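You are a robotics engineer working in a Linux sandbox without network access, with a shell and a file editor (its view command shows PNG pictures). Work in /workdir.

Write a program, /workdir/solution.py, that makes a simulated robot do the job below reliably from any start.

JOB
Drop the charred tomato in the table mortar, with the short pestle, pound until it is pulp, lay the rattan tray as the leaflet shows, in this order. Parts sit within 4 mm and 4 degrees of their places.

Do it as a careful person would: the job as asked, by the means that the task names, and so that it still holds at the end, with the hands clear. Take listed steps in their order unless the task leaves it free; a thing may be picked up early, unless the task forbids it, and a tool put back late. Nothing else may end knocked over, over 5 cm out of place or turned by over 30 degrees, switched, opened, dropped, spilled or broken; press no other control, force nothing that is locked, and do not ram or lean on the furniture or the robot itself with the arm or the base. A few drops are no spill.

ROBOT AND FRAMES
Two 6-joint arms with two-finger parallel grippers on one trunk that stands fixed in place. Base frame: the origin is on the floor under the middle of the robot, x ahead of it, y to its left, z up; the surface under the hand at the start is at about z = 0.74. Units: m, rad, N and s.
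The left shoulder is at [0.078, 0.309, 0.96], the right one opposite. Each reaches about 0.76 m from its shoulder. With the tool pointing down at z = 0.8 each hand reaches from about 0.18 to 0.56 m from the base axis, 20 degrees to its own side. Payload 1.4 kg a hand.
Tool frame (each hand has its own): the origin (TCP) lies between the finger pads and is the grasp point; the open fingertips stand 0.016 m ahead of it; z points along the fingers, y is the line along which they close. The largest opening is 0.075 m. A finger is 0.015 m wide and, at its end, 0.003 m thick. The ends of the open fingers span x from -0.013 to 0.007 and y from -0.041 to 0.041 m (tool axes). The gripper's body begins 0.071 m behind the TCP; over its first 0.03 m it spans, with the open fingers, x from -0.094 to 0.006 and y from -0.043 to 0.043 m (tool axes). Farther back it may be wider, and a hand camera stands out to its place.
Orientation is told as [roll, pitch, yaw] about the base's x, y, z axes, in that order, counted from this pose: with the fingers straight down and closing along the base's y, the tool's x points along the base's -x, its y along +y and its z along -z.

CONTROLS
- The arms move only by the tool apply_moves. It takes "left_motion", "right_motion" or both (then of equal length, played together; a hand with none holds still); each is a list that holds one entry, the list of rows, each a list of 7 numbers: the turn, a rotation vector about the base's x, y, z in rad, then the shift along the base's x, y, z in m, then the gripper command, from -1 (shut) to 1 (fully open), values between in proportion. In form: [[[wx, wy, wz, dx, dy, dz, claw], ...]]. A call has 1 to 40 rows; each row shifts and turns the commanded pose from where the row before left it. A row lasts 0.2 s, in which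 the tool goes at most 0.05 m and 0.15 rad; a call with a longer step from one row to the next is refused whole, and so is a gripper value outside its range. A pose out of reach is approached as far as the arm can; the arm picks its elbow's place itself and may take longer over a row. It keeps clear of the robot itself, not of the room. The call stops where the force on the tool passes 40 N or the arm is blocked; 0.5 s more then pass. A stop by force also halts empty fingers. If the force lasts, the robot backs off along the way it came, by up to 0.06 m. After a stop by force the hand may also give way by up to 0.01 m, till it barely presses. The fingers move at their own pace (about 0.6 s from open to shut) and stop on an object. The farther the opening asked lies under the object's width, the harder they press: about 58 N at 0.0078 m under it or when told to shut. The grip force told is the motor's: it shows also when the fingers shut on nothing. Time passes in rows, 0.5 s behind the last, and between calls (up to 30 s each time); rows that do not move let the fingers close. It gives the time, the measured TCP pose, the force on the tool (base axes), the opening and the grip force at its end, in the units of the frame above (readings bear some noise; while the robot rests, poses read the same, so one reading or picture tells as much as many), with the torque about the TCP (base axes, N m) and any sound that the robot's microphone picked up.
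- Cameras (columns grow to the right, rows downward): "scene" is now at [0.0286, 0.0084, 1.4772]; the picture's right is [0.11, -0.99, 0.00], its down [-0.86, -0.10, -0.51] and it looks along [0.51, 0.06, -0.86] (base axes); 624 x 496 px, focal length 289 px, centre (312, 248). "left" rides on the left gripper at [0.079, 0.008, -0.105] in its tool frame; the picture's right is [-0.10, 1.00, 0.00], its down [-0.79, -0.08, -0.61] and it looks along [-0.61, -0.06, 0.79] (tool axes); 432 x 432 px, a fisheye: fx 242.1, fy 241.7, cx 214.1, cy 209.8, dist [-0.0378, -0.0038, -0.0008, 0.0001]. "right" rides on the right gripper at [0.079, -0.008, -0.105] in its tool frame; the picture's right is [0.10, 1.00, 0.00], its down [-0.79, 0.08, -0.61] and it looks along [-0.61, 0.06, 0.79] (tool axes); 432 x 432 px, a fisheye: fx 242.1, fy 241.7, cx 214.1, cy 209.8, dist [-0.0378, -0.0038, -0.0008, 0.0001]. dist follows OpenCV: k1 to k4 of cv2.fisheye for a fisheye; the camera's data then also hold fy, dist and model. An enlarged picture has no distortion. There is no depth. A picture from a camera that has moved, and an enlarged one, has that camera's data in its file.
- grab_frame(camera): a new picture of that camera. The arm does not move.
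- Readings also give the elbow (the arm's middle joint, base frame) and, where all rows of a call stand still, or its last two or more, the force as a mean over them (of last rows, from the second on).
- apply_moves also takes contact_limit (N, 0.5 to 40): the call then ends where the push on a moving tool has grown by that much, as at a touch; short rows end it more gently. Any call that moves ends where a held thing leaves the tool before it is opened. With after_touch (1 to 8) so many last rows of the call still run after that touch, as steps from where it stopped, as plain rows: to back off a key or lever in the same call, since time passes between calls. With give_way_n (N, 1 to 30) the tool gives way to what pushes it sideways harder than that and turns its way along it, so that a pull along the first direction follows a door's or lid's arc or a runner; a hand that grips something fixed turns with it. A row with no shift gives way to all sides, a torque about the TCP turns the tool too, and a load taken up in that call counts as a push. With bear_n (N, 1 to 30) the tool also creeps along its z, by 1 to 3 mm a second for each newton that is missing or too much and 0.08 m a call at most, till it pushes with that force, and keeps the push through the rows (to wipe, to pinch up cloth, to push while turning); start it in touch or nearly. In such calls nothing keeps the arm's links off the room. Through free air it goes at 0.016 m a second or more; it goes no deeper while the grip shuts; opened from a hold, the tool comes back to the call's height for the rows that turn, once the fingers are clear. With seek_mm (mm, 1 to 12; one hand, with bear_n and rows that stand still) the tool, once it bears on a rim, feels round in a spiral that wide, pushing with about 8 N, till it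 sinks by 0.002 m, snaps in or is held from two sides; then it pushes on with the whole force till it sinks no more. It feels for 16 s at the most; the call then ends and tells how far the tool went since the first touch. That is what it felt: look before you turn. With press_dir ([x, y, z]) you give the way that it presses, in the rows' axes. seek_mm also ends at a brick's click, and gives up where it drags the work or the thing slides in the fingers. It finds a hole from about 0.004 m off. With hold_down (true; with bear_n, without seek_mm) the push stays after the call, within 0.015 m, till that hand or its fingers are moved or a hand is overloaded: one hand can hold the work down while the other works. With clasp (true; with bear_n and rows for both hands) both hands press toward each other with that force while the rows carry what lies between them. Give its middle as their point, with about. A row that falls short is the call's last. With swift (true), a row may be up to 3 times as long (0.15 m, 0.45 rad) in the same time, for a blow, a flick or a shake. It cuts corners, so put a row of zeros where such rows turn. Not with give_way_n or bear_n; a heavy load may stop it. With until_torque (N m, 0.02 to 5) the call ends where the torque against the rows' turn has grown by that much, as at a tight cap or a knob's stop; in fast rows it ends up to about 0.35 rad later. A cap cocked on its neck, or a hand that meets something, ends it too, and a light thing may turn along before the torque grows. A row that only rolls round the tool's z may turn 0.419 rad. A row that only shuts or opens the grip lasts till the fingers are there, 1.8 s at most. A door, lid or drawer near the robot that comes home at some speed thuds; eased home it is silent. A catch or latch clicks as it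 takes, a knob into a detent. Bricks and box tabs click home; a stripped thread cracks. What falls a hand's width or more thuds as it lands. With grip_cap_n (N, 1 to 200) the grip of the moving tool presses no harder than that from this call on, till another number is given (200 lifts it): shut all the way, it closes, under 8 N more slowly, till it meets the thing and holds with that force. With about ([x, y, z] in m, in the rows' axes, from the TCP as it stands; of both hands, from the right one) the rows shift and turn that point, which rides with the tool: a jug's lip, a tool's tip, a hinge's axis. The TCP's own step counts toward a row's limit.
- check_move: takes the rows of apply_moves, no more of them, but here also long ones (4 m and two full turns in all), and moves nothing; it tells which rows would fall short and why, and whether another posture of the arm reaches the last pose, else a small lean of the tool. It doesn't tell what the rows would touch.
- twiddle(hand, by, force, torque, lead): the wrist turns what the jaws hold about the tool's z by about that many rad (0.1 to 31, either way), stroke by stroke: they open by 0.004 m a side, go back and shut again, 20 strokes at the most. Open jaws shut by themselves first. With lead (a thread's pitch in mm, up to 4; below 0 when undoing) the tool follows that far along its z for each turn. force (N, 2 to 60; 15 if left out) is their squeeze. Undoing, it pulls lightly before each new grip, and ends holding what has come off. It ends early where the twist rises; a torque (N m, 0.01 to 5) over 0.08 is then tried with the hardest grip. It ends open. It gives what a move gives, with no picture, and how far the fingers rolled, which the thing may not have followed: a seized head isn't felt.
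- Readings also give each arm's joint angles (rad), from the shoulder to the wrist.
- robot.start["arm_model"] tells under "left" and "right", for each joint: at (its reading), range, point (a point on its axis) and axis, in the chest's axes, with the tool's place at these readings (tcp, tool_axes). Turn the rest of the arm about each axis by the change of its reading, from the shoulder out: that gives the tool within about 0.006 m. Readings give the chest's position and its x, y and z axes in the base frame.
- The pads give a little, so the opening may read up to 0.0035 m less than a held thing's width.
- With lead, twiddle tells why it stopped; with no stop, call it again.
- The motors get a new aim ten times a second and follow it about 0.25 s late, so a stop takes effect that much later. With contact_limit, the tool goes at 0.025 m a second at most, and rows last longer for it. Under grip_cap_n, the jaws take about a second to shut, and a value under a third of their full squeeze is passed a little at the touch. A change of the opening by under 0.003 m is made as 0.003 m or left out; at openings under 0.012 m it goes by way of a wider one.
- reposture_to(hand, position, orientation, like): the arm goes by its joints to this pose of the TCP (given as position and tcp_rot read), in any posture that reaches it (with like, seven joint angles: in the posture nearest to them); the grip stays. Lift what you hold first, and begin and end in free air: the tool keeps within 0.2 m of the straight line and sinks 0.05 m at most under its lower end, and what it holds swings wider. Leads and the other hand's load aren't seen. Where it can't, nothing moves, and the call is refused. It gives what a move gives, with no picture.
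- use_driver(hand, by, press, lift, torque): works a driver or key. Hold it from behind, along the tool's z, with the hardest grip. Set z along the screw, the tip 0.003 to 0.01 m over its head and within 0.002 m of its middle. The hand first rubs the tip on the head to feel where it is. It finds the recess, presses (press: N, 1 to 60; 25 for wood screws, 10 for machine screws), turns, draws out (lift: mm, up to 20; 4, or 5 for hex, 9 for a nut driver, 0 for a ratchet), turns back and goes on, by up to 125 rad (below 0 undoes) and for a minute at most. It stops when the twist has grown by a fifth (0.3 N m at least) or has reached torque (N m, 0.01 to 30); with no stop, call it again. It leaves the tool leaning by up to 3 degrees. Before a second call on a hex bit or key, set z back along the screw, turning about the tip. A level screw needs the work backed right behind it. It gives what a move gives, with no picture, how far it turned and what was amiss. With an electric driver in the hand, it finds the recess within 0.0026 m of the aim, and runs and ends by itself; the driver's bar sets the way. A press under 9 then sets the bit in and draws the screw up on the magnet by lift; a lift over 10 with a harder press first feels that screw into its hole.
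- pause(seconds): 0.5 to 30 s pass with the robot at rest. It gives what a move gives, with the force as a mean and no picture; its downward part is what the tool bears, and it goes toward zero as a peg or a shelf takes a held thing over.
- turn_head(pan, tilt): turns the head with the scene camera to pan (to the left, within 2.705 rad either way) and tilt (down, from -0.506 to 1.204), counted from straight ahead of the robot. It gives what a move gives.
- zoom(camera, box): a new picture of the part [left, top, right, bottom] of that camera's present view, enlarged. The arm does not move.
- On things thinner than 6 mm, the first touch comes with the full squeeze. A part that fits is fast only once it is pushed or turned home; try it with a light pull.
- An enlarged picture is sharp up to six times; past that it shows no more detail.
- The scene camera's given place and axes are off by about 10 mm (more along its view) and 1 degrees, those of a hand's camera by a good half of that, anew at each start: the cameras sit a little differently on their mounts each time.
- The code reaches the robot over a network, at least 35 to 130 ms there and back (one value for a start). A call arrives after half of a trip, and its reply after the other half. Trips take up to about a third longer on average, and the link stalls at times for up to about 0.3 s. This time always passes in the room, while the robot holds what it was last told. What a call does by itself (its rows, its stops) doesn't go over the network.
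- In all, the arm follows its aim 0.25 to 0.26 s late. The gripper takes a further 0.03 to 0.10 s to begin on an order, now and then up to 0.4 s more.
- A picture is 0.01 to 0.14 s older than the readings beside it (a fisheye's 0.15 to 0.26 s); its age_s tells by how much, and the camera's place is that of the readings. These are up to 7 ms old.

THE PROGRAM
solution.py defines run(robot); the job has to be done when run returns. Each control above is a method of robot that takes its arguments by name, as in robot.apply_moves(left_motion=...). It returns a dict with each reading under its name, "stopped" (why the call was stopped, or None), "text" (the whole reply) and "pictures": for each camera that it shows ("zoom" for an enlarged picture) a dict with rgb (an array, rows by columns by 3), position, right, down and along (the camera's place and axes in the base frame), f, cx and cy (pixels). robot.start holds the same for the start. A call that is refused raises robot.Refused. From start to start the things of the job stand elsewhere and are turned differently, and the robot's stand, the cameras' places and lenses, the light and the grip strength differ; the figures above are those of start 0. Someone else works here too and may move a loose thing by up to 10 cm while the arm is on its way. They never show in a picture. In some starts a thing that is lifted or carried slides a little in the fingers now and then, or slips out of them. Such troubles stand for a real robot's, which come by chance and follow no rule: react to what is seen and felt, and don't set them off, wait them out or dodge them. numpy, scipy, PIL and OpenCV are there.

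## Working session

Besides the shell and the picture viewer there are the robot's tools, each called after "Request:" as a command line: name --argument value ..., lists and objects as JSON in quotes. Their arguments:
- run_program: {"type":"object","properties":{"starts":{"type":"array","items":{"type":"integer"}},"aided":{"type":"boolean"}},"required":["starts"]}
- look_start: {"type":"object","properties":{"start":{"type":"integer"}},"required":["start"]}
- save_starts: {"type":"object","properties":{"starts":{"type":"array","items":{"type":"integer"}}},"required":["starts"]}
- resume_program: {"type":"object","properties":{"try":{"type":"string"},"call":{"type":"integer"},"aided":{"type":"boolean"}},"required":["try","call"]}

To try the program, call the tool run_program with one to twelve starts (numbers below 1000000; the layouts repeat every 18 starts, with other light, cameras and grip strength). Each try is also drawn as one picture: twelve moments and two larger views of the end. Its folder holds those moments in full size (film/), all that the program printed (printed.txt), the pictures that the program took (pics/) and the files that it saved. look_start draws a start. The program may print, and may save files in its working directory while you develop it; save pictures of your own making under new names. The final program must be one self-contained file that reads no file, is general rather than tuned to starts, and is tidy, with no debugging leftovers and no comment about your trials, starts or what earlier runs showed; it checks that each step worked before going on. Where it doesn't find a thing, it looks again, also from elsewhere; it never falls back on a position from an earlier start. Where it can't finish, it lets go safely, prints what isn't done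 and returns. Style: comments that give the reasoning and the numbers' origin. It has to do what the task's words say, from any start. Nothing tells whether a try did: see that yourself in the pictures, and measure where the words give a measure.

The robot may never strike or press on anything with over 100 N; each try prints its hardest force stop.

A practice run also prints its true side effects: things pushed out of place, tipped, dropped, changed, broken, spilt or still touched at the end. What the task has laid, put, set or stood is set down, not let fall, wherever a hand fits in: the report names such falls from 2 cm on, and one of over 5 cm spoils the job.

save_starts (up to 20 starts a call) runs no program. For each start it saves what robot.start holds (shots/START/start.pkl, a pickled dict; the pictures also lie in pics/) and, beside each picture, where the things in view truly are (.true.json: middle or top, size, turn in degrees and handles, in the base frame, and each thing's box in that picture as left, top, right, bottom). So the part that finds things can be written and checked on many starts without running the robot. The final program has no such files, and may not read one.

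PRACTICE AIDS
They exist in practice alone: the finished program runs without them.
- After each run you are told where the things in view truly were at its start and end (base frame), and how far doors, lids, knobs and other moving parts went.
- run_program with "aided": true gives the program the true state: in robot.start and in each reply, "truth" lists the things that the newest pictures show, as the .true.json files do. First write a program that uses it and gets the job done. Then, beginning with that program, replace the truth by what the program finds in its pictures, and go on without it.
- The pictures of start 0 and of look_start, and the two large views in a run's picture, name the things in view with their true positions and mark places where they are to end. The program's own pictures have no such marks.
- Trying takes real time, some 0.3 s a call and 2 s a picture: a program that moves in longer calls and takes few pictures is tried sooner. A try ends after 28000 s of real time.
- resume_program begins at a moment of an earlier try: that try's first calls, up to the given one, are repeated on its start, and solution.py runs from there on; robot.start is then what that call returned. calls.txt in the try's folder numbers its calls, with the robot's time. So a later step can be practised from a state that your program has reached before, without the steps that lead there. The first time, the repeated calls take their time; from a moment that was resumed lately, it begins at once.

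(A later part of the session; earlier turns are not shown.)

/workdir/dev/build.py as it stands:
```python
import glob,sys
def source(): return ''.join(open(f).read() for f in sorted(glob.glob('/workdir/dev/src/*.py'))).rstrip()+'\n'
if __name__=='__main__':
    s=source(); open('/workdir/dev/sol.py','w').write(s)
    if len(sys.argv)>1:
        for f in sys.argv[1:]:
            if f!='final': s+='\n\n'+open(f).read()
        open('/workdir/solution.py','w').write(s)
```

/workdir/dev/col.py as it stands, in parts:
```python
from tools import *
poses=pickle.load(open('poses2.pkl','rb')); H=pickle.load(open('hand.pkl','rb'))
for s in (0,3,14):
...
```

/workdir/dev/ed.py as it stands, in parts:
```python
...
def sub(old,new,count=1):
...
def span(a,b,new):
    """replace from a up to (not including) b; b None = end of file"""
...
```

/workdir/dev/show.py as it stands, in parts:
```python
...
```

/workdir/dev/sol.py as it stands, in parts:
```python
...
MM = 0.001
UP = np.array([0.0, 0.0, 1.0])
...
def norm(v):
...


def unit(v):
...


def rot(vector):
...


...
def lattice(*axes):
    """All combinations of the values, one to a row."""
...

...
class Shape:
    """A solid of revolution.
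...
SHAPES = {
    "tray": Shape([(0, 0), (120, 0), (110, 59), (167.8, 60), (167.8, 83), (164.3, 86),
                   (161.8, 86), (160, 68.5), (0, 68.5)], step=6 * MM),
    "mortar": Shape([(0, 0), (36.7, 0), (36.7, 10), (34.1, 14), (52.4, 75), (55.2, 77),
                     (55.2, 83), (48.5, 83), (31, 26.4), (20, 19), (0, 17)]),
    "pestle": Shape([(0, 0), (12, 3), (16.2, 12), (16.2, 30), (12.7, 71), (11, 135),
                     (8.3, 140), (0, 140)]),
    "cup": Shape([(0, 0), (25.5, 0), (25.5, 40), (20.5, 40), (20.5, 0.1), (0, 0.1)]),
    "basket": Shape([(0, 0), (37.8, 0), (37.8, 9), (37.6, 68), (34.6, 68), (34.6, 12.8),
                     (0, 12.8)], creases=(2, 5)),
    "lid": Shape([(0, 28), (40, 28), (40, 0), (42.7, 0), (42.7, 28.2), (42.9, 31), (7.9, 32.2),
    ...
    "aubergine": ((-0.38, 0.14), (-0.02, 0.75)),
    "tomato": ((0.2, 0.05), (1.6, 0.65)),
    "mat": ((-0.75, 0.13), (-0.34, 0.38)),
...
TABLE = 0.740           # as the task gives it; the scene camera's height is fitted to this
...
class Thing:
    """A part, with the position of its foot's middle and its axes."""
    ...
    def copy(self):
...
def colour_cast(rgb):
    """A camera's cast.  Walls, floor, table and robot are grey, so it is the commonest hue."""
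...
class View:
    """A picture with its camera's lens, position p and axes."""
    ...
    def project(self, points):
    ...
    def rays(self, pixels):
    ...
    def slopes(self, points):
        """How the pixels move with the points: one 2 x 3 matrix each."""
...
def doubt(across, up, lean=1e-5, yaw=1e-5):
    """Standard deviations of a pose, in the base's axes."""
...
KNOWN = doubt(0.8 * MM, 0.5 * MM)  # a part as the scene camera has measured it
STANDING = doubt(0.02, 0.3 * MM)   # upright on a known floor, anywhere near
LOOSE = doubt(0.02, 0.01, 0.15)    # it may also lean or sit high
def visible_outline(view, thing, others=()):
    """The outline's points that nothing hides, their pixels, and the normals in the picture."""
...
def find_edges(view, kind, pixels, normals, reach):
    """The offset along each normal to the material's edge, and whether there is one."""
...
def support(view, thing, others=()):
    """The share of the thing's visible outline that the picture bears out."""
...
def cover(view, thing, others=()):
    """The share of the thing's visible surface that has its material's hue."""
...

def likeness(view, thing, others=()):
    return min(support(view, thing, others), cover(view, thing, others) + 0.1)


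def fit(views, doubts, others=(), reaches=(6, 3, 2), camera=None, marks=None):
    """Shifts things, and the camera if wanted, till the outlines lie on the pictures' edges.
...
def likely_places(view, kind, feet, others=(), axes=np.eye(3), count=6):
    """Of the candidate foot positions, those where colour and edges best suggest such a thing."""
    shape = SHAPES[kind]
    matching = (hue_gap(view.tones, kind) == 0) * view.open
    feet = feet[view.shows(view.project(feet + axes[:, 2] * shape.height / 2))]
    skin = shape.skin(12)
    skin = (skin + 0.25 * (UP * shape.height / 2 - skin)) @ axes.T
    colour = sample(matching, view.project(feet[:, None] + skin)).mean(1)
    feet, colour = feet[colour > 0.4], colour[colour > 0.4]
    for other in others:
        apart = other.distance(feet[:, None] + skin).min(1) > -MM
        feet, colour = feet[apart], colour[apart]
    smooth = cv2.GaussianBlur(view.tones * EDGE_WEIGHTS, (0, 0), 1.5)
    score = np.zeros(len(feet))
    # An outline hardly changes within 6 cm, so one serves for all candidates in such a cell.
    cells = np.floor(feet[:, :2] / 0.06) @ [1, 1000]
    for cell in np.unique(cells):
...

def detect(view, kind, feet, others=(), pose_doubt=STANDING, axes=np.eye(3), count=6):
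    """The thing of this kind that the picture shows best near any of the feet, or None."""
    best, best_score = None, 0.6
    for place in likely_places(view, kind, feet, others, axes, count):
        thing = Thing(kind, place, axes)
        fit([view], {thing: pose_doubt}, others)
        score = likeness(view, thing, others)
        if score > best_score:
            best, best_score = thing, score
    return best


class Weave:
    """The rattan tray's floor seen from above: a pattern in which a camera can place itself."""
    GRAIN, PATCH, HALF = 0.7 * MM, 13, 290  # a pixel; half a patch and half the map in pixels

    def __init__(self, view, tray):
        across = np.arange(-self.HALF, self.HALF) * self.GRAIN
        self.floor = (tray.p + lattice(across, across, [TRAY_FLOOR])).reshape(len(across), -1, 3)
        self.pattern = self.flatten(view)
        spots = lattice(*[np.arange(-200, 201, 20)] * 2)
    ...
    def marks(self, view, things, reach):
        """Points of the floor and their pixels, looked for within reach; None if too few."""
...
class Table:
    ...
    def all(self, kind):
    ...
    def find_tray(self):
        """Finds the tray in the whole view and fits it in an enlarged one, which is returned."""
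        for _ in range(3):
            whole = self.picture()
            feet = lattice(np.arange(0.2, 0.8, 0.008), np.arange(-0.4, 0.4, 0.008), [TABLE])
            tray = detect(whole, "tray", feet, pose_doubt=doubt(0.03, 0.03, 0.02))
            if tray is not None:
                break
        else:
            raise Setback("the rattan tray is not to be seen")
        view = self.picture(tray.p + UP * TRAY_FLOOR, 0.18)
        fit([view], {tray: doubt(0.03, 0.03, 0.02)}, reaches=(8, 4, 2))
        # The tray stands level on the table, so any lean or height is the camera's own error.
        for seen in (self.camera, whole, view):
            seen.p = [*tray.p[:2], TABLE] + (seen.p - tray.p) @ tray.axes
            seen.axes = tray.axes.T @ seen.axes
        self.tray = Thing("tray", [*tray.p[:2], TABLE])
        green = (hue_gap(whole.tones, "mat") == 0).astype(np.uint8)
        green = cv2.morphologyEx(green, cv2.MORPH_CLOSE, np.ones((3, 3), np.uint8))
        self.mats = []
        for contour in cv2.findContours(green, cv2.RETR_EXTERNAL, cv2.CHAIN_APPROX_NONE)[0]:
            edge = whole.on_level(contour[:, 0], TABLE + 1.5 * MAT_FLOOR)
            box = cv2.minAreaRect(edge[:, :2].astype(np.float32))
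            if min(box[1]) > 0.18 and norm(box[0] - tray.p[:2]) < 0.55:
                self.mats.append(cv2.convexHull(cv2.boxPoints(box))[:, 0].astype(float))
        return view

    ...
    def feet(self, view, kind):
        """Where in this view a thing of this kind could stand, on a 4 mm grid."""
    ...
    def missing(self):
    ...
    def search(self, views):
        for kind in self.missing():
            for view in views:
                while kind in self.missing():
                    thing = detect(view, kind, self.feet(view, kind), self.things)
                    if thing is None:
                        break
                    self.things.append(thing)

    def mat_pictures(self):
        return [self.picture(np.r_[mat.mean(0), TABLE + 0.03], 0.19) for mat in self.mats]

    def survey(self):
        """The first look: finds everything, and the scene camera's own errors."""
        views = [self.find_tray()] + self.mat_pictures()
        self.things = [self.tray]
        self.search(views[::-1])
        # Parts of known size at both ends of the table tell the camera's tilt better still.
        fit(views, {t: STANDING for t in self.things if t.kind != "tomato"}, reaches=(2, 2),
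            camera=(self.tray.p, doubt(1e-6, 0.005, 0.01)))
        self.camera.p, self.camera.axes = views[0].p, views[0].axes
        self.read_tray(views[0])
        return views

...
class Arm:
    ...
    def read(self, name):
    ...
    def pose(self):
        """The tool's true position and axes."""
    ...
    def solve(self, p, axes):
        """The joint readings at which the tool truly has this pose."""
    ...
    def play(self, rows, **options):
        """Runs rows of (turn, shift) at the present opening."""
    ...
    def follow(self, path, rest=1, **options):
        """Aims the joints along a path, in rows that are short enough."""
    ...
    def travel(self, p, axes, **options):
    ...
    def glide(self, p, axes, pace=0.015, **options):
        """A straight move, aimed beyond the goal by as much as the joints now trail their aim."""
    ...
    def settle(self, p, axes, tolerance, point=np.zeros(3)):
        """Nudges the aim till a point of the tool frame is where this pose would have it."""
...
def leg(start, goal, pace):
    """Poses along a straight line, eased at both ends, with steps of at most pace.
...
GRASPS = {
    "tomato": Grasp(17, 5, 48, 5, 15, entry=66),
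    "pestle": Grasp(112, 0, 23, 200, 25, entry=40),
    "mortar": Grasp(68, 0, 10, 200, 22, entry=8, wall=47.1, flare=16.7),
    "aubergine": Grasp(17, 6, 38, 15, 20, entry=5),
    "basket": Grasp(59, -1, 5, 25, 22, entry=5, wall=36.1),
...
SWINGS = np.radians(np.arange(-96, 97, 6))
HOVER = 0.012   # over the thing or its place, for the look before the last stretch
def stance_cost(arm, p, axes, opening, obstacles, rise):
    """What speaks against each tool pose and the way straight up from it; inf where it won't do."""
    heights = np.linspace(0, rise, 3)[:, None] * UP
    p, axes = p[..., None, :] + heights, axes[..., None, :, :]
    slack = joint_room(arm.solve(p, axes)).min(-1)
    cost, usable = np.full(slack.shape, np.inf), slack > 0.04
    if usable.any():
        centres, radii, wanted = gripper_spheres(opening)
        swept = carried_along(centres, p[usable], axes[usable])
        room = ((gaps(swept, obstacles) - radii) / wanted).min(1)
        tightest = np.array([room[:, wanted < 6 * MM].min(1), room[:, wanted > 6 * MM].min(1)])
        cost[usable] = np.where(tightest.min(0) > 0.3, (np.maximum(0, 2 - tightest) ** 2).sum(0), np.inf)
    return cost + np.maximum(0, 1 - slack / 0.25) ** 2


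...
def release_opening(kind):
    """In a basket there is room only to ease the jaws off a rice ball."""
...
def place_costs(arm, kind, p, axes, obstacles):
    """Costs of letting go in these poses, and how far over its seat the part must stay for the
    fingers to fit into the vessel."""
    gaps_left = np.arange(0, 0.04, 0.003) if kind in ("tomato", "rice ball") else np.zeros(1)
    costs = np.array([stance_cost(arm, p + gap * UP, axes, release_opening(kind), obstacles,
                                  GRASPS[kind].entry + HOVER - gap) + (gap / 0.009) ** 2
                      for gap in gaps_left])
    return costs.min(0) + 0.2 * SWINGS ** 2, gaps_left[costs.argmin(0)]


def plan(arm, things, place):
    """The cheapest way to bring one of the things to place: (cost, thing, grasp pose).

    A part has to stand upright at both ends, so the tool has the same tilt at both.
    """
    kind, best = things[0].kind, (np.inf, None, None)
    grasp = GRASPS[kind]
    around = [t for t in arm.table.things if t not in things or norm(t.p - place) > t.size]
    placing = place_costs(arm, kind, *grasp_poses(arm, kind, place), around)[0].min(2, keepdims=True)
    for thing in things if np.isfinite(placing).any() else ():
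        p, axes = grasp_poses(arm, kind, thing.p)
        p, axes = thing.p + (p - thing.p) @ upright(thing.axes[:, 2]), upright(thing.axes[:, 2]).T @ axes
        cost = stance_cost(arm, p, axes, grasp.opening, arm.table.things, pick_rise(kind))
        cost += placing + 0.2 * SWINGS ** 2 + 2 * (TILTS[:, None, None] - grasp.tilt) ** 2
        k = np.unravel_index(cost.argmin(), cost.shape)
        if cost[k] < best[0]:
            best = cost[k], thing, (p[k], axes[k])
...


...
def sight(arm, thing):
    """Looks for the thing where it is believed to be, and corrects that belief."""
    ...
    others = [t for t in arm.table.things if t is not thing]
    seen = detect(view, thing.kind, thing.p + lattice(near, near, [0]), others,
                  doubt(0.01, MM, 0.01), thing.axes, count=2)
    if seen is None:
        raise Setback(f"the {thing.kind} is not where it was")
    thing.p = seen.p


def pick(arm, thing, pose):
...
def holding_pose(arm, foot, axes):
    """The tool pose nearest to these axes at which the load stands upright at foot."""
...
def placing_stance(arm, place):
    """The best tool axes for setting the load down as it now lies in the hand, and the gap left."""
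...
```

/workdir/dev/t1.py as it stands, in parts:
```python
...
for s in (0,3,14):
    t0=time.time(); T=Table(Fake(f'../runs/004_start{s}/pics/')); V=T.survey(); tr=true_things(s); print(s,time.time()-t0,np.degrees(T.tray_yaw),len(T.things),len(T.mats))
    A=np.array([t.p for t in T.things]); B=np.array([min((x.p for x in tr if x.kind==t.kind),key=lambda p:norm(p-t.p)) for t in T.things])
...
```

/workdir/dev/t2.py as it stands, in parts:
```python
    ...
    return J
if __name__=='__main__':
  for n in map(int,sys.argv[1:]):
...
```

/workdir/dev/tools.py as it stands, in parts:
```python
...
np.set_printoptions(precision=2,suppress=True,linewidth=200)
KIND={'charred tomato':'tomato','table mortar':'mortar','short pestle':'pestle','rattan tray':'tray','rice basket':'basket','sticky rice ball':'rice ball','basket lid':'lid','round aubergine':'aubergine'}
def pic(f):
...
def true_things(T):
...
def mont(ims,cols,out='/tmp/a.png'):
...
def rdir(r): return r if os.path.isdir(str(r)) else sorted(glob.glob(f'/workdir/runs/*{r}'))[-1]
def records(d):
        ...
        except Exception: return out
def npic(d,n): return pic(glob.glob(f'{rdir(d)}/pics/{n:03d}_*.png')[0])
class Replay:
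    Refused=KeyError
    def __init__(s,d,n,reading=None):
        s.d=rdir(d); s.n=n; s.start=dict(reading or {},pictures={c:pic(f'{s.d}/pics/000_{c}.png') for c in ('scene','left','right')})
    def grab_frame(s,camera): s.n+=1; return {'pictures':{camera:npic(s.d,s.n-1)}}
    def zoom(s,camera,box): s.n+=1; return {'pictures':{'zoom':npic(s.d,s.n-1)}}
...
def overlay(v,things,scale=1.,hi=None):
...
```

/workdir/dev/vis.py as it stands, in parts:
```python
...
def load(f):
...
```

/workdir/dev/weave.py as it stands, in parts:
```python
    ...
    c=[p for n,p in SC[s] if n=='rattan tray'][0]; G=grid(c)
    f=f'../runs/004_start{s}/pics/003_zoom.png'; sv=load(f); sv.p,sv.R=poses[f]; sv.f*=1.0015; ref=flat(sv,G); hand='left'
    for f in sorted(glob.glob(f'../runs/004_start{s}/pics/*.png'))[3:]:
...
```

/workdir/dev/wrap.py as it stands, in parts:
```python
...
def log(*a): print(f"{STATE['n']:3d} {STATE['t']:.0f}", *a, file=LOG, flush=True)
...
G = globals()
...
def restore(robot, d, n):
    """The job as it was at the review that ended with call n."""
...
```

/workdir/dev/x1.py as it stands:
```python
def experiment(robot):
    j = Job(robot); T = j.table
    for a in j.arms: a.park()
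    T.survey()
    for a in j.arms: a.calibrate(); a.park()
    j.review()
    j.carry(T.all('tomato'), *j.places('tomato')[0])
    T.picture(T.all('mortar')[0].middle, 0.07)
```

```bash
cd /workdir/dev
python - <<'EOF'
s=open('tools.py').read()
s=s.replace('''def npic(d,n): return pic(glob.glob(f'{rdir(d)}/pics/{n:03d}_*.png')[0])''','''_P={}
def npic(d,n):
    d=rdir(d)
    if d not in _P: _P[d]=dict(zip([r['n'] for r in records(d) if r['kind']=='call' and r['name'] in('zoom','grab_frame')],sorted((f for f in glob.glob(d+'/pics/*.png') if '/000_' not in f),key=lambda f:int(os.path.basename(f).split('_')[0]))))
    return pic(_P[d][n])''')
s+="\nif os.path.exists('/tmp/a.png') and 'KEEP' not in os.environ: os.remove('/tmp/a.png')\n"
open('tools.py','w').write(s)
EOF
cat > ba2.py <<'EOF'
from tools import *
import scipy.sparse as sp, scipy.sparse.linalg as spl
def ba(groups,things_sig,iters=3,fixed=(),sig=1e-3):
    """groups: list of (views, things). things_sig: thing -> sigma(3)"""
    kinds=[k for k in SHAPES if k!='tomato']; off={}; n=1
    for k in kinds: off[k]=n; n+=SHAPES[k].profile.size
    pri=[1/0.3]+[x for k in kinds for i,(r,h) in enumerate(SHAPES[k].profile) for x in (1e6 if r<1e-4 else 1/sig,1e6 if (h<1e-5 or abs(h-SHAPES[k].height)<1e-5) and k not in('cup','aubergine','rice ball') else 1/sig)]
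    to={}
    for t,s in things_sig.items(): to[t]=n; n+=3; pri+=list(1/np.array(s))
    co=n; n+=6*len(groups); pri=np.r_[pri,np.full(6*len(groups),30.)]**2; tot=np.zeros(n)
    for it in range(iters):
        I=[];Jx=[];V=[];b=[];W=[];m=0;K=[]
        for gi,(views,things) in enumerate(groups):
            for v in views:
                for t in things:
                    if t.kind=='tomato' or t not in to: continue
                    P,px,N=visible_outline(v,t,things)
                    if len(P)<3: continue
                    o,f=find_edges(v,t.kind,px,N,3); pull=(N[:,None]@v.slopes(P))[:,0]; L=(P-t.p)@t.axes; rh=np.c_[norm(L[:,:2]),L[:,2]]; pr=t.shape.profile; d=t.shape.sides
                    fr=(((rh[:,None]-pr[:-1])*d).sum(2)/(d*d).sum(1)).clip(0,1); j=norm(pr[:-1]+fr[...,None]*d-rh[:,None]).argmin(1); fr=fr[np.arange(len(j)),j]
                    gr=(pull*(unit(L*[1,1,0])@t.axes.T)).sum(1); gh=pull@t.axes[:,2]; base=off[t.kind]+2*j; z=np.zeros(len(P),int)
                    cols=np.c_[z,base,base+1,base+2,base+3,z[:,None]+to[t]+np.arange(3),z[:,None]+co+6*gi+np.arange(6)]
                    val=np.c_[z+1.,gr*(1-fr),gh*(1-fr),gr*fr,gh*fr,pull,-pull,-np.cross(P-v.p,pull)]
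                    I.append(np.repeat(m+np.arange(len(P)),14)); Jx.append(cols.ravel()); V.append(val.ravel()); b.append(o-tot[0]); m+=len(P)
                    W.append(f*np.minimum(1,t.shape.step*v.focal[0]/norm(P-v.p)/5)); K+=[(t.kind,int(round(x))) for x in j+fr]
        A=sp.csr_matrix((np.concatenate(V),(np.concatenate(I),np.concatenate(Jx))),shape=(m,n)); b=np.concatenate(b); W=np.concatenate(W); x=np.zeros(n)
        for sc in (2,1,.6,.6):
            w=W/(1+((b-A@x)/sc)**2); At=A.T.multiply(w).tocsr(); x=spl.spsolve((At@A+sp.diags(pri)).tocsc(),At@b-pri*tot)
        tot+=x; e=b-A@x; print('median',np.median(abs(e[W>0])).round(3),'bias',tot[0].round(2))
        for k in kinds:
            s=SHAPES[k]; s.__init__((s.profile+x[off[k]:off[k]+s.profile.size].reshape(-1,2))/MM,np.flatnonzero(s.creased),s.step)
        for t in to: t.p=t.p+x[to[t]:to[t]+3]
        for gi,(views,_) in enumerate(groups):
            for v in views: v.p=v.p+x[co+6*gi:][:3]; v.axes=rot(x[co+6*gi+3:][:3])@v.axes
    for k in kinds:
        idx={}
        for i,(kk,j) in enumerate(K):
            if kk==k: idx.setdefault(j,[]).append(i)
        print(k,' '.join(f"({r:.1f},{h:.1f})"+(f"[{np.mean((abs(e[idx[j]])<1)&(W[idx[j]]>0)):.1f}]" if len(idx.get(j,[]))>30 else '') for j,(r,h) in enumerate(SHAPES[k].profile/MM)))
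if __name__=='__main__':
    poses=pickle.load(open('poses2.pkl','rb')); H=pickle.load(open('hand.pkl','rb')); G=[]; S={}
    for s in (0,3,14):
        T=true_things(s); d=f'../runs/004_start{s}/pics/'; S.update({t:(4e-4,4e-4,1e-5) for t in T})
        cast={c:colour_cast(pic(d+f'000_{c}.png')['rgb']) for c in ('scene','left','right')}; V=[]
        for i in range(3,14):
            v=View(pic(d+f'{i:03d}_zoom.png'),cast['scene']); v.p,v.axes=poses[d+'003_zoom.png'][:2]; V.append(v)
        G.append((V,T))
        for ss,h,f,_,_,p,R,n in H:
            if ss==s and 'zoom' not in f: v=View(pic(f),cast[h]); v.p,v.axes=p,R; v.open[165:]=0; G.append(([v],T))
    ba(G,S)
    # floor height: weave marks against edge-fitted cameras
    for V,T in G:
        if len(V)>1: sv=V[0]; W=Weave(sv,[t for t in T if t.kind=='tray'][0]); print(); continue
        m=W.marks(V[0],T,.005)
        if m and len(m[0])>40:
            a=unit(m[0]-sv.p); b=V[0].rays(m[1]); z=[(sv.p+x*np.linalg.lstsq(np.c_[x,-y],V[0].p-sv.p,rcond=None)[0][0])[2] for x,y in zip(a,b) if x@y<.9]
            if z: print(round((np.median(z)-.74)*1000,1),end=' ')
EOF
python ba2.py
```

```text
median 0.219 bias 0.03
median 0.209 bias 0.04
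median 0.21 bias -0.04
tray (-0.0,0.0) (118.5,0.0)[0.4] (110.0,59.0) (167.6,60.8)[0.9] (167.8,83.4)[0.9] (164.3,86.0)[0.9] (161.3,86.0)[0.6] (160.0,68.5) (0.0,68.5)
mortar (0.0,0.0) (36.9,0.0)[0.8] (35.8,10.0) (28.9,16.1)[0.5] (54.6,75.3)[1.0] (55.2,77.3)[1.0] (55.2,83.0)[1.0] (48.5,83.0)[1.0] (31.0,26.4) (20.0,19.0) (0.0,17.0)
pestle (0.0,0.0) (12.0,3.0) (19.7,12.4) (16.3,30.1)[0.4] (12.7,71.9)[0.8] (11.0,135.4)[1.0] (8.4,140.0)[1.0] (-0.0,140.0)
cup (-0.0,0.0) (26.0,0.5)[1.0] (25.0,40.5)[1.0] (20.3,40.5)[1.0] (20.5,0.1) (0.0,0.1)
basket (-0.0,0.0) (36.9,0.0)[0.9] (38.5,12.7)[0.8] (37.2,68.0)[0.9] (34.4,68.0)[1.0] (34.7,13.2)[0.9] (-0.0,12.8)
lid (0.0,28.0) (40.0,28.0) (40.0,0.0) (42.6,0.0)[1.0] (42.9,28.6)[1.0] (42.9,31.0) (7.9,32.5)[1.0] (9.5,48.5)[1.0] (6.8,52.0)[0.9] (-0.0,52.0)
rice ball (0.0,0.0) (10.2,0.4) (15.8,1.4) (19.9,3.3) (23.4,6.1)[1.0] (25.2,8.8)[1.0] (26.7,13.7)[1.0] (27.1,21.9)[1.0] (26.6,30.2)[1.0] (25.1,35.1)[1.0] (23.4,37.8)[1.0] (19.8,40.6) (15.8,42.6) (10.2,43.6) (0.0,44.0)
aubergine (0.0,0.0) (5.0,0.4) (9.0,1.4) (12.4,3.2)[0.6] (15.3,6.0)[0.5] (17.5,8.6)[0.8] (18.6,12.3)[1.0] (19.1,17.1)[1.0] (18.5,21.2)[1.0] (17.0,24.9)[0.9] (15.0,28.0)[0.7] (12.3,30.3)[0.7] (9.2,32.6)[0.9] (5.0,33.4) (0.0,33.8)

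68.1 68.2 68.6 67.1 69.3 68.7 68.8 68.6 68.2 68.7 68.7 72.7 69.1 69.2 
69.5 68.9 68.9 68.0 69.2 68.2 69.4 70.4 67.6 67.0 67.0 68.0 68.9 
68.0 68.9 69.3 65.9 67.7 69.5 69.1 67.0 69.5 67.0 69.1 70.9 68.1 68.9 
```

```bash
cd /workdir/dev
cat > /tmp/v.py <<'EOF'
import sys; sys.path.insert(0,'/workdir/dev')
from tools import *
H=pickle.load(open('hand.pkl','rb')); ims=[]
for kind,n in (('mortar',2),('basket',1),('lid',1)):
    C=[]
    for s,h,f,_,_,p,R,_ in H:
        v=View(pic(f),0); v.p,v.axes=p,R
        for t in true_things(s):
            if t.kind==kind:
                u=v.project(t.middle); d=norm(t.middle-v.p); r=t.size*v.focal[0]/d; el=(v.p-t.middle)[2]/d
                if r*.7<u[0]<432-r*.7 and r*.7<u[1]<(290 if 'zoom' in f else 215)-r*.6 and el<.8: C.append((r*(1-el),v,t,u,r))
    for _,v,t,u,r in sorted(C,key=lambda c:-c[0])[:n]:
        k=200/r; im=overlay(v,[t],k); ims.append(cv2.getRectSubPix(im,(400,400),tuple(u*k)))
mont(ims,4)
EOF
python /tmp/v.py
```

```text
(no output)
```

View /tmp/a.png

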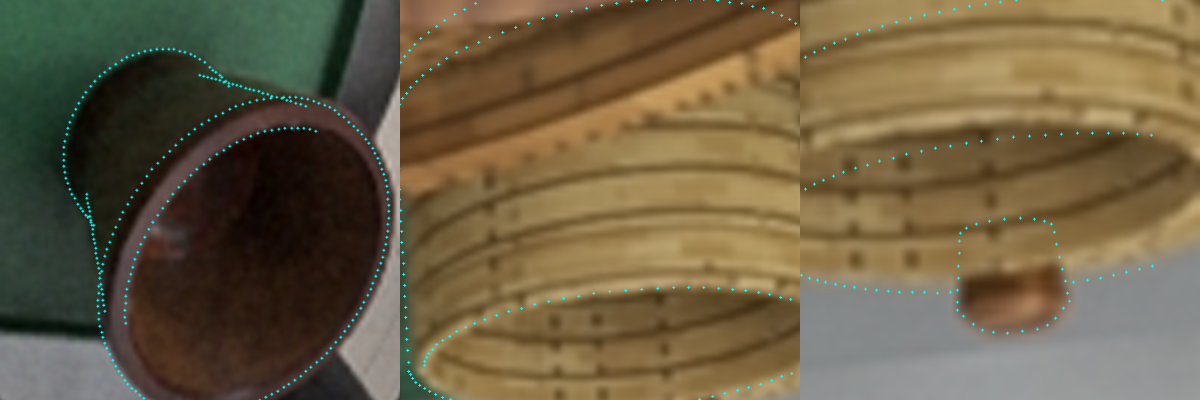

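```bash
cd /workdir/dev
python - <<'EOF'
from ed import *
sub('''Shape([(0, 0), (120, 0), (110, 59), (167.8, 60), (167.8, 83), (164.3, 86),
                   (161.8, 86)''','''Shape([(0, 0), (80, 0), (80, 60), (167.6, 61), (167.7, 83.3), (164.3, 86),
                   (161.3, 86)''')
sub("(36.7, 0), (36.7, 10), (34.1, 14), (52.4, 75), (55.2, 77)","(36.9, 0), (36.5, 10), (34, 14), (53.5, 75), (55.2, 77)")
sub("(25.5, 0), (25.5, 40), (20.5, 40), (20.5, 0.1)","(26, 0), (25, 40.5), (20.3, 40.5), (20.3, 0.1)")
sub('''(37.8, 0), (37.8, 9), (37.6, 68), (34.6, 68), (34.6, 12.8),
                     (0, 12.8)], creases=(2, 5))''','''(37.2, 0), (38, 12), (37.5, 68), (34.4, 68), (34.6, 13),
                     (0, 13)], creases=(2, 5))''')
sub('"tomato": ((0.2, 0.05), (1.6, 0.65))','"tomato": ((0.62, 0.05), (1.6, 0.65))')
sub("STANDING = doubt(0.02, 0.3 * MM)  ","STANDING = doubt(0.02, 0.01 * MM) ")
sub('''def likeness(view, thing, others=()):
    return min(support(view, thing, others), cover(view, thing, others) + 0.1)''','''def likeness(view, thing, others=()):
    """From 0 to 1.  Up to half of the tomato's skin is charred and has no telling hue."""
    coloured = 0.5 if thing.kind == "tomato" else 0.9
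    return min(support(view, thing, others), cover(view, thing, others) / coloured)''')
sub("feet[colour > 0.4], colour[colour > 0.4]","feet[colour > 0.3], colour[colour > 0.3]")
span("def detect(","class Weave",'''def candidates(view, kind, feet, others=(), pose_doubt=STANDING, axes=np.eye(3), count=5):
    """Things of this kind fitted at the likeliest of the feet.  Most of them won't be real."""
    things = [Thing(kind, p, axes) for p in likely_places(view, kind, feet, others, axes, count)]
    for thing in things:
        fit([view], {thing: pose_doubt}, others)
    return things


''')
span("        for kind in self.missing():\n            for view","    def mat_pictures",'''        for kind in self.missing():
            found = [(view, thing) for view in views
                     for thing in candidates(view, kind, self.feet(view, kind), self.things)]
            while found and kind in self.missing():
                view, best = max(found, key=lambda pair: likeness(*pair, self.things))
                if likeness(view, best, self.things) < 0.6:
                    break
                self.things.append(best)
                found = [(v, t) for v, t in found if norm(t.p - best.p) > 1.5 * t.shape.radius]

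''')
sub("self.search(views[::-1])","self.search(views)",2)
sub('''    seen = detect(view, thing.kind, thing.p + lattice(near, near, [0]), others,
                  doubt(0.01, MM, 0.01), thing.axes, count=2)
    if seen is None:
''','''    found = candidates(view, thing.kind, thing.p + lattice(near, near, [0]), others,
                       doubt(0.01, MM, 0.01), thing.axes, count=1)
    found.append(thing.copy())
    fit([view], {found[-1]: doubt(3 * MM, MM, 0.01)}, others, (4, 2))
    seen = max(found, key=lambda t: likeness(view, t, others))
    if likeness(view, seen, others) < 0.45:
''')
sub('''            tray = detect(whole, "tray", feet, pose_doubt=doubt(0.03, 0.03, 0.02))
            if tray is not None:
''','''            found = candidates(whole, "tray", feet, pose_doubt=doubt(0.03, 0.03, 0.02))
            tray = max(found, key=lambda t: likeness(whole, t), default=None)
            if found and likeness(whole, tray) > 0.6:
''')
span("    gaps_left = np.arange","def plan(",'''    entry, opening = GRASPS[kind].entry, release_opening(kind)
    gap = np.zeros(p.shape[:-1])
    if kind not in ("tomato", "rice ball"):
        return stance_cost(arm, p, axes, opening, obstacles, entry + HOVER) + 0.2 * SWINGS ** 2, gap
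    way_in = stance_cost(arm, p + 0.04 * UP, axes, opening, obstacles, entry + HOVER - 0.04)
    best, going = np.full(gap.shape, np.inf), np.isfinite(way_in)
    for height in np.arange(0.039, 0, -0.003):
        cost = np.full(gap.shape, np.inf)
        cost[going] = stance_cost(arm, p[going] + height * UP, axes[going], opening, obstacles, 0)
        cost += way_in + (height / 0.009) ** 2
        gap[cost < best] = height
        best, going = np.minimum(best, cost), np.isfinite(cost)
    return best + 0.2 * SWINGS ** 2, gap


''')
sub("np.linspace(0, rise, 3)[:, None] * UP","np.linspace(0, rise, 3 if rise else 1)[:, None] * UP")
EOF
python t1.py | cut -c1-700; python -m cProfile -s tottime t2.py 0 | head -16 | cut -c1-150; python build.py wrap.py x1.py
```

```text
0 [0.54 0.04] | R15:4g12 | R37:1 | R24:0>(0.808) L24:0 R27:0 R24:0 | L45:1 L27:0 L27:0 | R15:0g3>(0.745) L48:20g36 R39:17g33 R12:15g30 | L51:1 L15:0 L
         1816048 function calls (1799385 primitive calls) in 24.165 seconds

   Ordered by: internal time

   ncalls  tottime  percall  cumtime  percall filename:lineno(function)
     6700    6.494    0.001    8.080    0.001 sol.py:209(distance)
     6700    3.833    0.001   11.913    0.002 sol.py:305(distance)
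    49507    3.072    0.000    3.072    0.000 {method 'reduce' of 'numpy.ufunc' objects}
    21089    1.183    0.000    1.198    0.000 sol.py:56(apply)
    35074    1.066    0.000    1.154    0.000 _methods.py:98(_clip)
     1721    0.837    0.000    2.415    0.001 sol.py:93(forward)
    24990    0.808    0.000    0.900    0.000 sol.py:44(turn)
      973    0.725    0.001    0.732    0.001 sol.py:813(carried_along)
      973    0.645    0.001   15.443    0.016 sol.py:802(gaps)
    24511    0.511    0.000    0.511    0.000 {method 'astype' of 'numpy.ndarray' objects}Traceback (most recent call last):
  File "/workdir/dev/t1.py", line 10, in <module>
    t0=time.time(); T=Table(Fake(f'../runs/004_start{s}/pics/')); V=T.survey(); tr=true_things(s); print(s,time.time()-t0,np.degrees(T.tray_yaw),len(T.things),len(T.mats))
                                                                    ~~~~~~~~^^
  File "/workdir/dev/sol.py", line 738, in survey
    views = [self.find_tray()] + self.mat_pictures()
             ~~~~~~~~~~~~~~^^
  File "/workdir/dev/sol.py", line 679, in find_tray
    raise Setback("the rattan tray is not to be seen")
sol.Setback: the rattan tray is not to be seen
```

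Request:
run_program --starts '[1]'

```text
start 1: the program ran to its end; ended at 89 s after 51 calls; force stops 0; side effects: none; picture: runs/006_start1/film.png
truly, at the start (base frame, m): charred tomato middle [0.507, -0.291, 0.761], turned -64.0 degrees; table mortar middle [0.363, -0.262, 0.786], turned -84.0 degrees; short pestle middle [0.488, -0.21, 0.815], turned -84.0 degrees; rattan tray middle [0.483, 0.04, 0.783], turned -90.0 degrees; rice basket middle [0.356, 0.338, 0.779], turned -81.0 degrees; sticky rice ball middle [0.348, -0.4, 0.767], turned -84.0 degrees; basket lid middle [0.338, 0.456, 0.771], turned -81.0 degrees; round aubergine middle [0.6, -0.372, 0.762], turned -84.0 degrees; rice basket middle [0.467, 0.355, 0.779], turned -81.0 degrees; sticky rice ball middle [0.433, -0.39, 0.767], turned -84.0 degrees; basket lid middle [0.448, 0.474, 0.771], turned -81.0 degrees; round aubergine middle [0.592, -0.297, 0.762], turned -84.0 degrees; rice basket middle [0.578, 0.372, 0.779], turned -81.0 degrees; sticky rice ball middle [0.517, -0.381, 0.767], turned -84.0 degrees; basket lid middle [0.559, 0.491, 0.771], turned -81.0 degrees; round aubergine middle [0.583, -0.223, 0.762], turned -84.0 degrees
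truly, at the end (base frame, m): charred tomato middle [0.364, -0.262, 0.779], turned -80.0 degrees; table mortar middle [0.363, -0.263, 0.786], turned -83.0 degrees; short pestle middle [0.488, -0.21, 0.815], turned -84.0 degrees; rattan tray middle [0.483, 0.04, 0.783], turned -90.0 degrees; rice basket middle [0.356, 0.338, 0.779], turned -81.0 degrees; sticky rice ball middle [0.348, -0.4, 0.767], turned -84.0 degrees; basket lid middle [0.338, 0.456, 0.771], turned -81.0 degrees; round aubergine middle [0.6, -0.372, 0.762], turned -84.0 degrees; rice basket middle [0.467, 0.355, 0.779], turned -81.0 degrees; sticky rice ball middle [0.433, -0.39, 0.767], turned -84.0 degrees; basket lid middle [0.448, 0.474, 0.771], turned -81.0 degrees; round aubergine middle [0.592, -0.297, 0.762], turned -84.0 degrees; rice basket middle [0.578, 0.372, 0.779], turned -81.0 degrees; sticky rice ball middle [0.517, -0.381, 0.767], turned -84.0 degrees; basket lid middle [0.559, 0.491, 0.771], turned -81.0 degrees; round aubergine middle [0.583, -0.223, 0.762], turned -84.0 degrees
```

```bash
cd /workdir/runs; cat $(ls -d * | tail -1)/log.txt | head -40
```

```text
  5 3 tray [480.3  40.8 740. ] -0.5 missing []
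 13 23 calibrated left 4 mount [  6.    5.5 -13. ] [ 0.1 -0.9  1.2  0.9 -0.6 -0.5] [7.8 2.9 3.1] [ 0.4 -0.3  0. ]
 22 44 calibrated right 4 mount [-0.1  2.8 -3.3] [-0.9  0.4 -0.3  1.2  1.3  1.8] [-1.4  2.9  1.5] [-0.1 -0.  -0.1]
 26 52 review
 26 52 PICK right tomato [ 501.1 -290.   745. ] tilt 15
 28 57   look [2.4 0.3 2. ] [-0.2 -0.1 -0.7]
 28 57   sight tomato [ 0.6 -1.1 -0.4]
 29 59   settle 1 [1.2 1.4 6.7] [-0.7  1.2 -0.7] ang 0.5
 31 61   look [-0.1  1.9  0.1] [ 0.5 -0.1  0.7]
 31 61   sight tomato [-1.2 -0.6  0.8]
 35 65   settle 4 [ 2.   0.8 -1.1] [-0.6  0.3  0.5] ang 0.3
 36 69   gripped w 46.1 f 4.9
 38 71   look [-0.5 -1.5 -0.8] [-0.3  0.2 -0.2] held [-3.3 -1.2  2.8] [ 1.5  0.3 -0.3] lean 2.0
 38 71  PUT [ 358.9 -260.9  764. ]
 40 75   look [ 0.8 -0.5  1. ] [ 0.2 -0.2 -0.1] held [-0.4 -0.   0.1] [-0.5  0.3  0.2] lean 0.9
 40 75   sight mortar [ 0.2 -0.4 -0.5]
 42 78   settle 1 [ 1.5 -0.8 -3.1] [-0.1 -0.5 -1.1] ang 0.1
 43 78   look [ 0.2 -0.1 -0.8] [ 0.2 -0.1 -0.1] held [ 0.1  0.1 -0. ] [-0.6  0.1  0.2] lean 0.7
 43 78   sight mortar [ 0.2  0.1 -0.2]
 44 81   release off [ 1.3 -0.6 10.2] lean 0.1 F [ 1.  -0.5  0.2]
 50 88 review
 51 88 end: real 148 cpu 16
```

```bash
cd /workdir/dev
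cat > t3.py <<'EOF'
from tools import *
for s in range(18):
    p=pic(f'../shots/{s}/pics/000_scene.png'); whole=View(p,colour_cast(p['rgb'])); tr=[t for t in true_things(s) if t.kind=='tray'][0]
    feet = lattice(np.arange(0.2, 0.8, 0.008), np.arange(-0.4, 0.4, 0.008), [TABLE])
    F=candidates(whole, "tray", feet, pose_doubt=doubt(0.03, 0.03, 0.02))
    print(s,(likely_places(whole,'tray',feet)[0]-tr.p)[:2]*1000,[(np.round((t.p-tr.p)*1000).tolist(),round(float(support(whole,t)),2),round(float(cover(whole,t)),2)) for t in F[:1]],max(likeness(whole,t) for t in F[1:]).round(2))
EOF
python t3.py
cat > x2.py <<'EOF'
def experiment(robot):
    j = restore(robot, '/workdir/runs/006_start1', 50); T = j.table; a = j.arms[1]
    pestle, mortar = T.all('pestle')[0], T.all('mortar')[0]; T.things.remove(T.all('tomato')[0]); T.stock['tomato'] = 0
    place = mortar.p + 0.05 * UP
    pick(a, pestle, plan(a, [pestle], place)[2])
    axes, _ = placing_stance(a, place)
    at = lambda h: holding_pose(a, mortar.p + h * UP, axes)
    a.travel(*at(0.1)); sight(a, mortar)
    for k in range(6):
        a.glide(*at(0.085)); a.settle(*at(0.085), 1.5 * MM, a.hold.p)
        for i in range(2):
            d = 0.05 if k < 1 else 0.07
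            try:
                a.play([np.r_[0, 0, 0, 0, 0, -d], np.zeros(6)], swift=True)
            except Setback as e: log(e)
            log('blow', (pestle.p - mortar.p) * 1e3, a.read('ft_force'), [l for l in a.reading['text'].split('\n') if not l.startswith(('time', 'left', 'right', 'chest', 'head'))])
            a.follow(a.solve(*leg(a.pose(), at(0.088), 0.03)))
        sight(a, mortar); robot.zoom(camera='right', box=[116, 0, 316, 200])
EOF
python build.py wrap.py x2.py
```

```text
0 [-17.   3.] [([-9.0, 9.0, -20.0], 0.82, 1.0)] 0.26
1 [-11.   0.] [([3.0, 1.0, -23.0], 0.87, 1.0)] 0.22
2 [4. 4.] [([4.0, 3.0, 1.0], 0.77, 1.0)] 0.2
3 [-5. 20.] [([4.0, 19.0, -10.0], 0.81, 1.0)] 0.24
4 [-8. 18.] [([8.0, 16.0, -32.0], 0.79, 1.0)] 0.19
5 [-5.  6.] [([3.0, 11.0, -10.0], 0.81, 1.0)] 0.22
6 [-2.  4.] [([10.0, 8.0, -27.0], 0.74, 0.83)] 0.21
7 [3. 8.] [([16.0, 9.0, -28.0], 0.78, 1.0)] 0.23
8 [ 7. -3.] [([26.0, -1.0, -26.0], 0.81, 1.0)] 0.2
9 [13. -3.] [([24.0, -2.0, -25.0], 0.75, 0.99)] 0.23
10 [-2. -3.] [([-6.0, 0.0, 1.0], 0.82, 1.0)] 0.26
11 [1. 4.] [([22.0, -0.0, -28.0], 0.76, 1.0)] 0.24
12 [-6.  1.] [([8.0, -1.0, -25.0], 0.62, 1.0)] 0.25
13 [-9.  6.] [([3.0, 6.0, -19.0], 0.87, 1.0)] 0.19
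14 [-10.   2.] [([11.0, 3.0, -35.0], 0.83, 0.99)] 0.19
15 [-21.  -4.] [([-5.0, -0.0, -23.0], 0.85, 0.99)] 0.2
16 [3. 0.] [([13.0, 2.0, -17.0], 0.78, 0.99)] 0.22
17 [-11. -10.] [([4.0, -11.0, -19.0], 0.73, 0.99)] 0.24
```

Request:
resume_program --try "006_start1" --call 50

```text
start 1: the program ran to its end; ended at 155 s after 56 calls; force stops 0; side effects: none; picture: runs/007_start1/film.png
truly, at the start (base frame, m): charred tomato middle [0.507, -0.291, 0.761], turned -64.0 degrees; table mortar middle [0.363, -0.262, 0.786], turned -84.0 degrees; short pestle middle [0.488, -0.21, 0.815], turned -84.0 degrees; rattan tray middle [0.483, 0.04, 0.783], turned -90.0 degrees; rice basket middle [0.356, 0.338, 0.779], turned -81.0 degrees; sticky rice ball middle [0.348, -0.4, 0.767], turned -84.0 degrees; basket lid middle [0.338, 0.456, 0.771], turned -81.0 degrees; round aubergine middle [0.6, -0.372, 0.762], turned -84.0 degrees; rice basket middle [0.467, 0.355, 0.779], turned -81.0 degrees; sticky rice ball middle [0.433, -0.39, 0.767], turned -84.0 degrees; basket lid middle [0.448, 0.474, 0.771], turned -81.0 degrees; round aubergine middle [0.592, -0.297, 0.762], turned -84.0 degrees; rice basket middle [0.578, 0.372, 0.779], turned -81.0 degrees; sticky rice ball middle [0.517, -0.381, 0.767], turned -84.0 degrees; basket lid middle [0.559, 0.491, 0.771], turned -81.0 degrees; round aubergine middle [0.583, -0.223, 0.762], turned -84.0 degrees
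truly, at the end (base frame, m): charred tomato middle [-15.854, 11.744, -99.984], turned -77.0 degrees; table mortar middle [0.363, -0.263, 0.786], turned -83.0 degrees; short pestle middle [0.363, -0.263, 0.899], turned -90.0 degrees; rattan tray middle [0.483, 0.04, 0.783], turned -90.0 degrees; rice basket middle [0.356, 0.338, 0.779], turned -81.0 degrees; sticky rice ball middle [0.348, -0.4, 0.767], turned -84.0 degrees; basket lid middle [0.338, 0.456, 0.771], turned -81.0 degrees; round aubergine middle [0.6, -0.372, 0.762], turned -84.0 degrees; rice basket middle [0.467, 0.355, 0.779], turned -81.0 degrees; sticky rice ball middle [0.433, -0.39, 0.767], turned -84.0 degrees; basket lid middle [0.448, 0.474, 0.771], turned -81.0 degrees; round aubergine middle [0.592, -0.297, 0.762], turned -84.0 degrees; rice basket middle [0.578, 0.372, 0.779], turned -81.0 degrees; sticky rice ball middle [0.517, -0.381, 0.767], turned -84.0 degrees; basket lid middle [0.559, 0.491, 0.771], turned -81.0 degrees; round aubergine middle [0.583, -0.223, 0.762], turned -84.0 degrees
```

```bash
cd /workdir/runs; cat $(ls -d * | tail -1)/log.txt | head -70 | cut -c1-330
```

```text
  0 0 tray [480.3  40.8 740. ] -0.5 missing []
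  0 0 PICK right pestle [ 484.3 -209.5  745. ] tilt 24
  2 93   look [ 0.  -0.6  0.6] [-0.3 -0.   0. ]
  2 93   sight pestle [-0.2  0.1 -0.4]
  3 95   settle 1 [ 0.7 -1.7  5.6] [-0.4 -0.1 -1.9] ang 0.4
  5 97   look [-0.1  1.1  0. ] [-0.  -0.1  0.2]
  5 97   sight pestle [ 0.5  0.1 -0.1]
  7 100   settle 2 [1.2 1.3 1.9] [-0.3  0.1 -0.8] ang 0.2
  8 102   gripped w 22.6 f 60.1
 10 104   look [-0.1  0.1 -1. ] [0.1 0.2 0.1] held [-0.8 -0.6  0.3] [ 0.2  0.2 -0.1] lean 1.4
 12 108   look [-0.8  0.6  0.5] [-0.1 -0.3  0. ] held [-1.2  0.3  3.5] [-0.4 -3.8  0.2] lean 3.7
 12 108   sight mortar [ 0.7  0.5 -0.4]
 13 110   settle 0 [-1.   0.9 -2.1] [-1.   0.9 -2.1] ang 0.1
 14 111 blow [ 9.4  4.6 44.7] [ 1.1 -0.4  8.3] []
 16 114 blow [ 2.3  0.7 44.8] [-0.9  0.2  3.9] []
 18 115   look [0.3 0.6 0. ] [0.1 0.1 0.1] held [ 2.8  0.5 -2. ] [-0.2  1.2  0.1] lean 2.0
 18 115   sight mortar [-0.3 -0.1  0.2]
 20 117   settle 0 [-0.6  0.7  2.2] [-0.6  0.7  2.2] ang 0.3
 21 118 blow [26.3  5.5 32.5] [ 1.3 -0.3  3.7] []
 23 121 blow [25.7  3.3 34.9] [1.3 1.4 4. ] []
 25 122   look [ 0.2 -1.   0.1] [-0.   0.1 -0.2] held [ 6.6  0.4 -5. ] [-0.2  5.3  0.1] lean 6.2
 25 122   sight mortar [ 0.7 -0.1 -0.2]
 27 125   settle 0 [ 0.9 -0.8  2.7] [ 0.9 -0.8  2.7] ang 0.1
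 28 126 blow [ 0.8 -0.7 18.8] [-0.2  0.1 -0.8] []
 30 128 blow [-4.5  2.1 17.7] [ 2.9  0.4 -0.2] []
 32 130   look [0.1 0.1 0. ] [0.1 0.  0.2] held [-0.1  0.1  0.4] [-0.1  0.3  0. ] lean 1.4
 32 130   sight mortar [-0.7 -0.1  0.2]
 35 133   settle 1 [2.1 0.1 2.1] [ 1.1  0.2 -0.4] ang 0.4
 36 134 blow [ 6.3  1.6 17.7] [ 1.5 -0.2  0.1] []
 38 137 blow [-0.8  1.1 17.4] [2.9 0.  0.3] []
 40 139   look [ 0.1 -0.7  0.2] [ 0.   0.1 -0.1] held [ 0.5 -0.  -0.2] [ 0.  1. -0.] lean 1.9
 40 139   sight mortar [ 0.2 -0.1  0.1]
 43 142   settle 1 [ 1.3 -0.1  3.7] [-0.1 -0.3  0.7] ang 0.1
 44 143 blow [ 1.7 -0.4 18. ] [ 0.9  0.6 -0.4] []
 46 145 blow [ 3.1  0.6 17.9] [-0.3 -0.7  0. ] []
 48 147   look [ 0.2 -0.2 -0.2] [0.1 0.  0. ] held [-0.   0.  -0.2] [-0.  -0.3  0. ] lean 0.7
 48 147   sight mortar [ 0.  0. -0.]
 50 149   settle 0 [0.3 0.1 2.8] [0.3 0.1 2.8] ang 0.2
 51 150 blow [ 1.8 -0.1 20.2] [ 0.3  0.  -0.8] []
 53 153 blow [ 8.1 -0.6 16.9] [-1.   0.4  0.7] []
 55 155   look [-0.4 -0.2 -0.2] [-0.  -0.1 -0.1] held [-0.  -0.1 -0.1] [ 0.1 -0.  -0. ] lean 0.6
 55 155   sight mortar [-0.1 -0.1 -0.1]
 56 155 end: real 247 cpu 5
```

```bash
cd /workdir/dev; python show.py 0.95 4 006_start1:51 007_start1:12,19,25,26,33,41,55
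```

```text
Traceback (most recent call last):
  File "/workdir/dev/show.py", line 9, in <module>
    if r and not raw: a,v=look_view(d,R,r[0]); im=overlay(v,a.table.things,scale,a.load)[:int(340*scale)]
                          ~~~~~~~~~^^^^^^^^^^
  File "/workdir/dev/tools.py", line 56, in look_view
    a=arm_from(d,R,r,False); v=a.picture(); mask_gripper(v,a.read('grip_width')); p,ax=r['pose']; v.p,v.axes=p+ax@a.mount[0],ax@a.mount[1]; return a,v
  File "/workdir/dev/tools.py", line 49, in arm_from
    s=r['before'] if before else r; st=s['arm']; T=table_from(d,R,r,s['table'],r['n'],st['reading']); a=Arm(T.robot,T,st['hand']); a.__dict__.update({k:v for k,v in st.items() if k!='cast'}); a.sightings=list(a.sightings)
                                                   ~~~~~~~~~~^^^^^^^^^^^^^^^^^^^^^^^^^^^^^^^^^^^^^^^
  File "/workdir/dev/tools.py", line 43, in table_from
    T=Table(Replay(d,n,reading)); T.things=[Thing(*x) for x in t['things']]; T.tray=T.all('tray')[0]; T.mats,T.stock,T.tray_yaw=t['mats'],t['stock'],t['tray_yaw']; T.camera.p,T.camera.axes=t['cam']
            ~~~~~~^^^^^^^^^^^^^
  File "/workdir/dev/tools.py", line 38, in __init__
    s.d=rdir(d); s.n=n; s.start=dict(reading or {},pictures={c:pic(f'{s.d}/pics/000_{c}.png') for c in ('scene','left','right')})
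                                                               ~~~^^^^^^^^^^^^^^^^^^^^^^^^^^^
  File "/workdir/dev/tools.py", line 10, in pic
    d=json.load(open(f.replace('.png','.json'))); d['rgb']=np.array(Image.open(f).convert('RGB')); return d
                ~~~~^^^^^^^^^^^^^^^^^^^^^^^^^^^
FileNotFoundError: [Errno 2] No such file or directory: '/workdir/runs/007_start1/pics/000_scene.json'
```

View /tmp/a.png

```text
The path /tmp/a.png does not exist. Please provide a valid path.
```

```bash
cd /workdir/dev; ls ../runs/007_start1/pics | head -4; cp ../runs/006_start1/pics/000_* ../runs/007_start1/pics/; python show.py 0.95 4 006_start1:51 007_start1:12,19,25,26,33,41,55
```

```text
063_zoom.json
063_zoom.png
065_right.json
065_right.png
```

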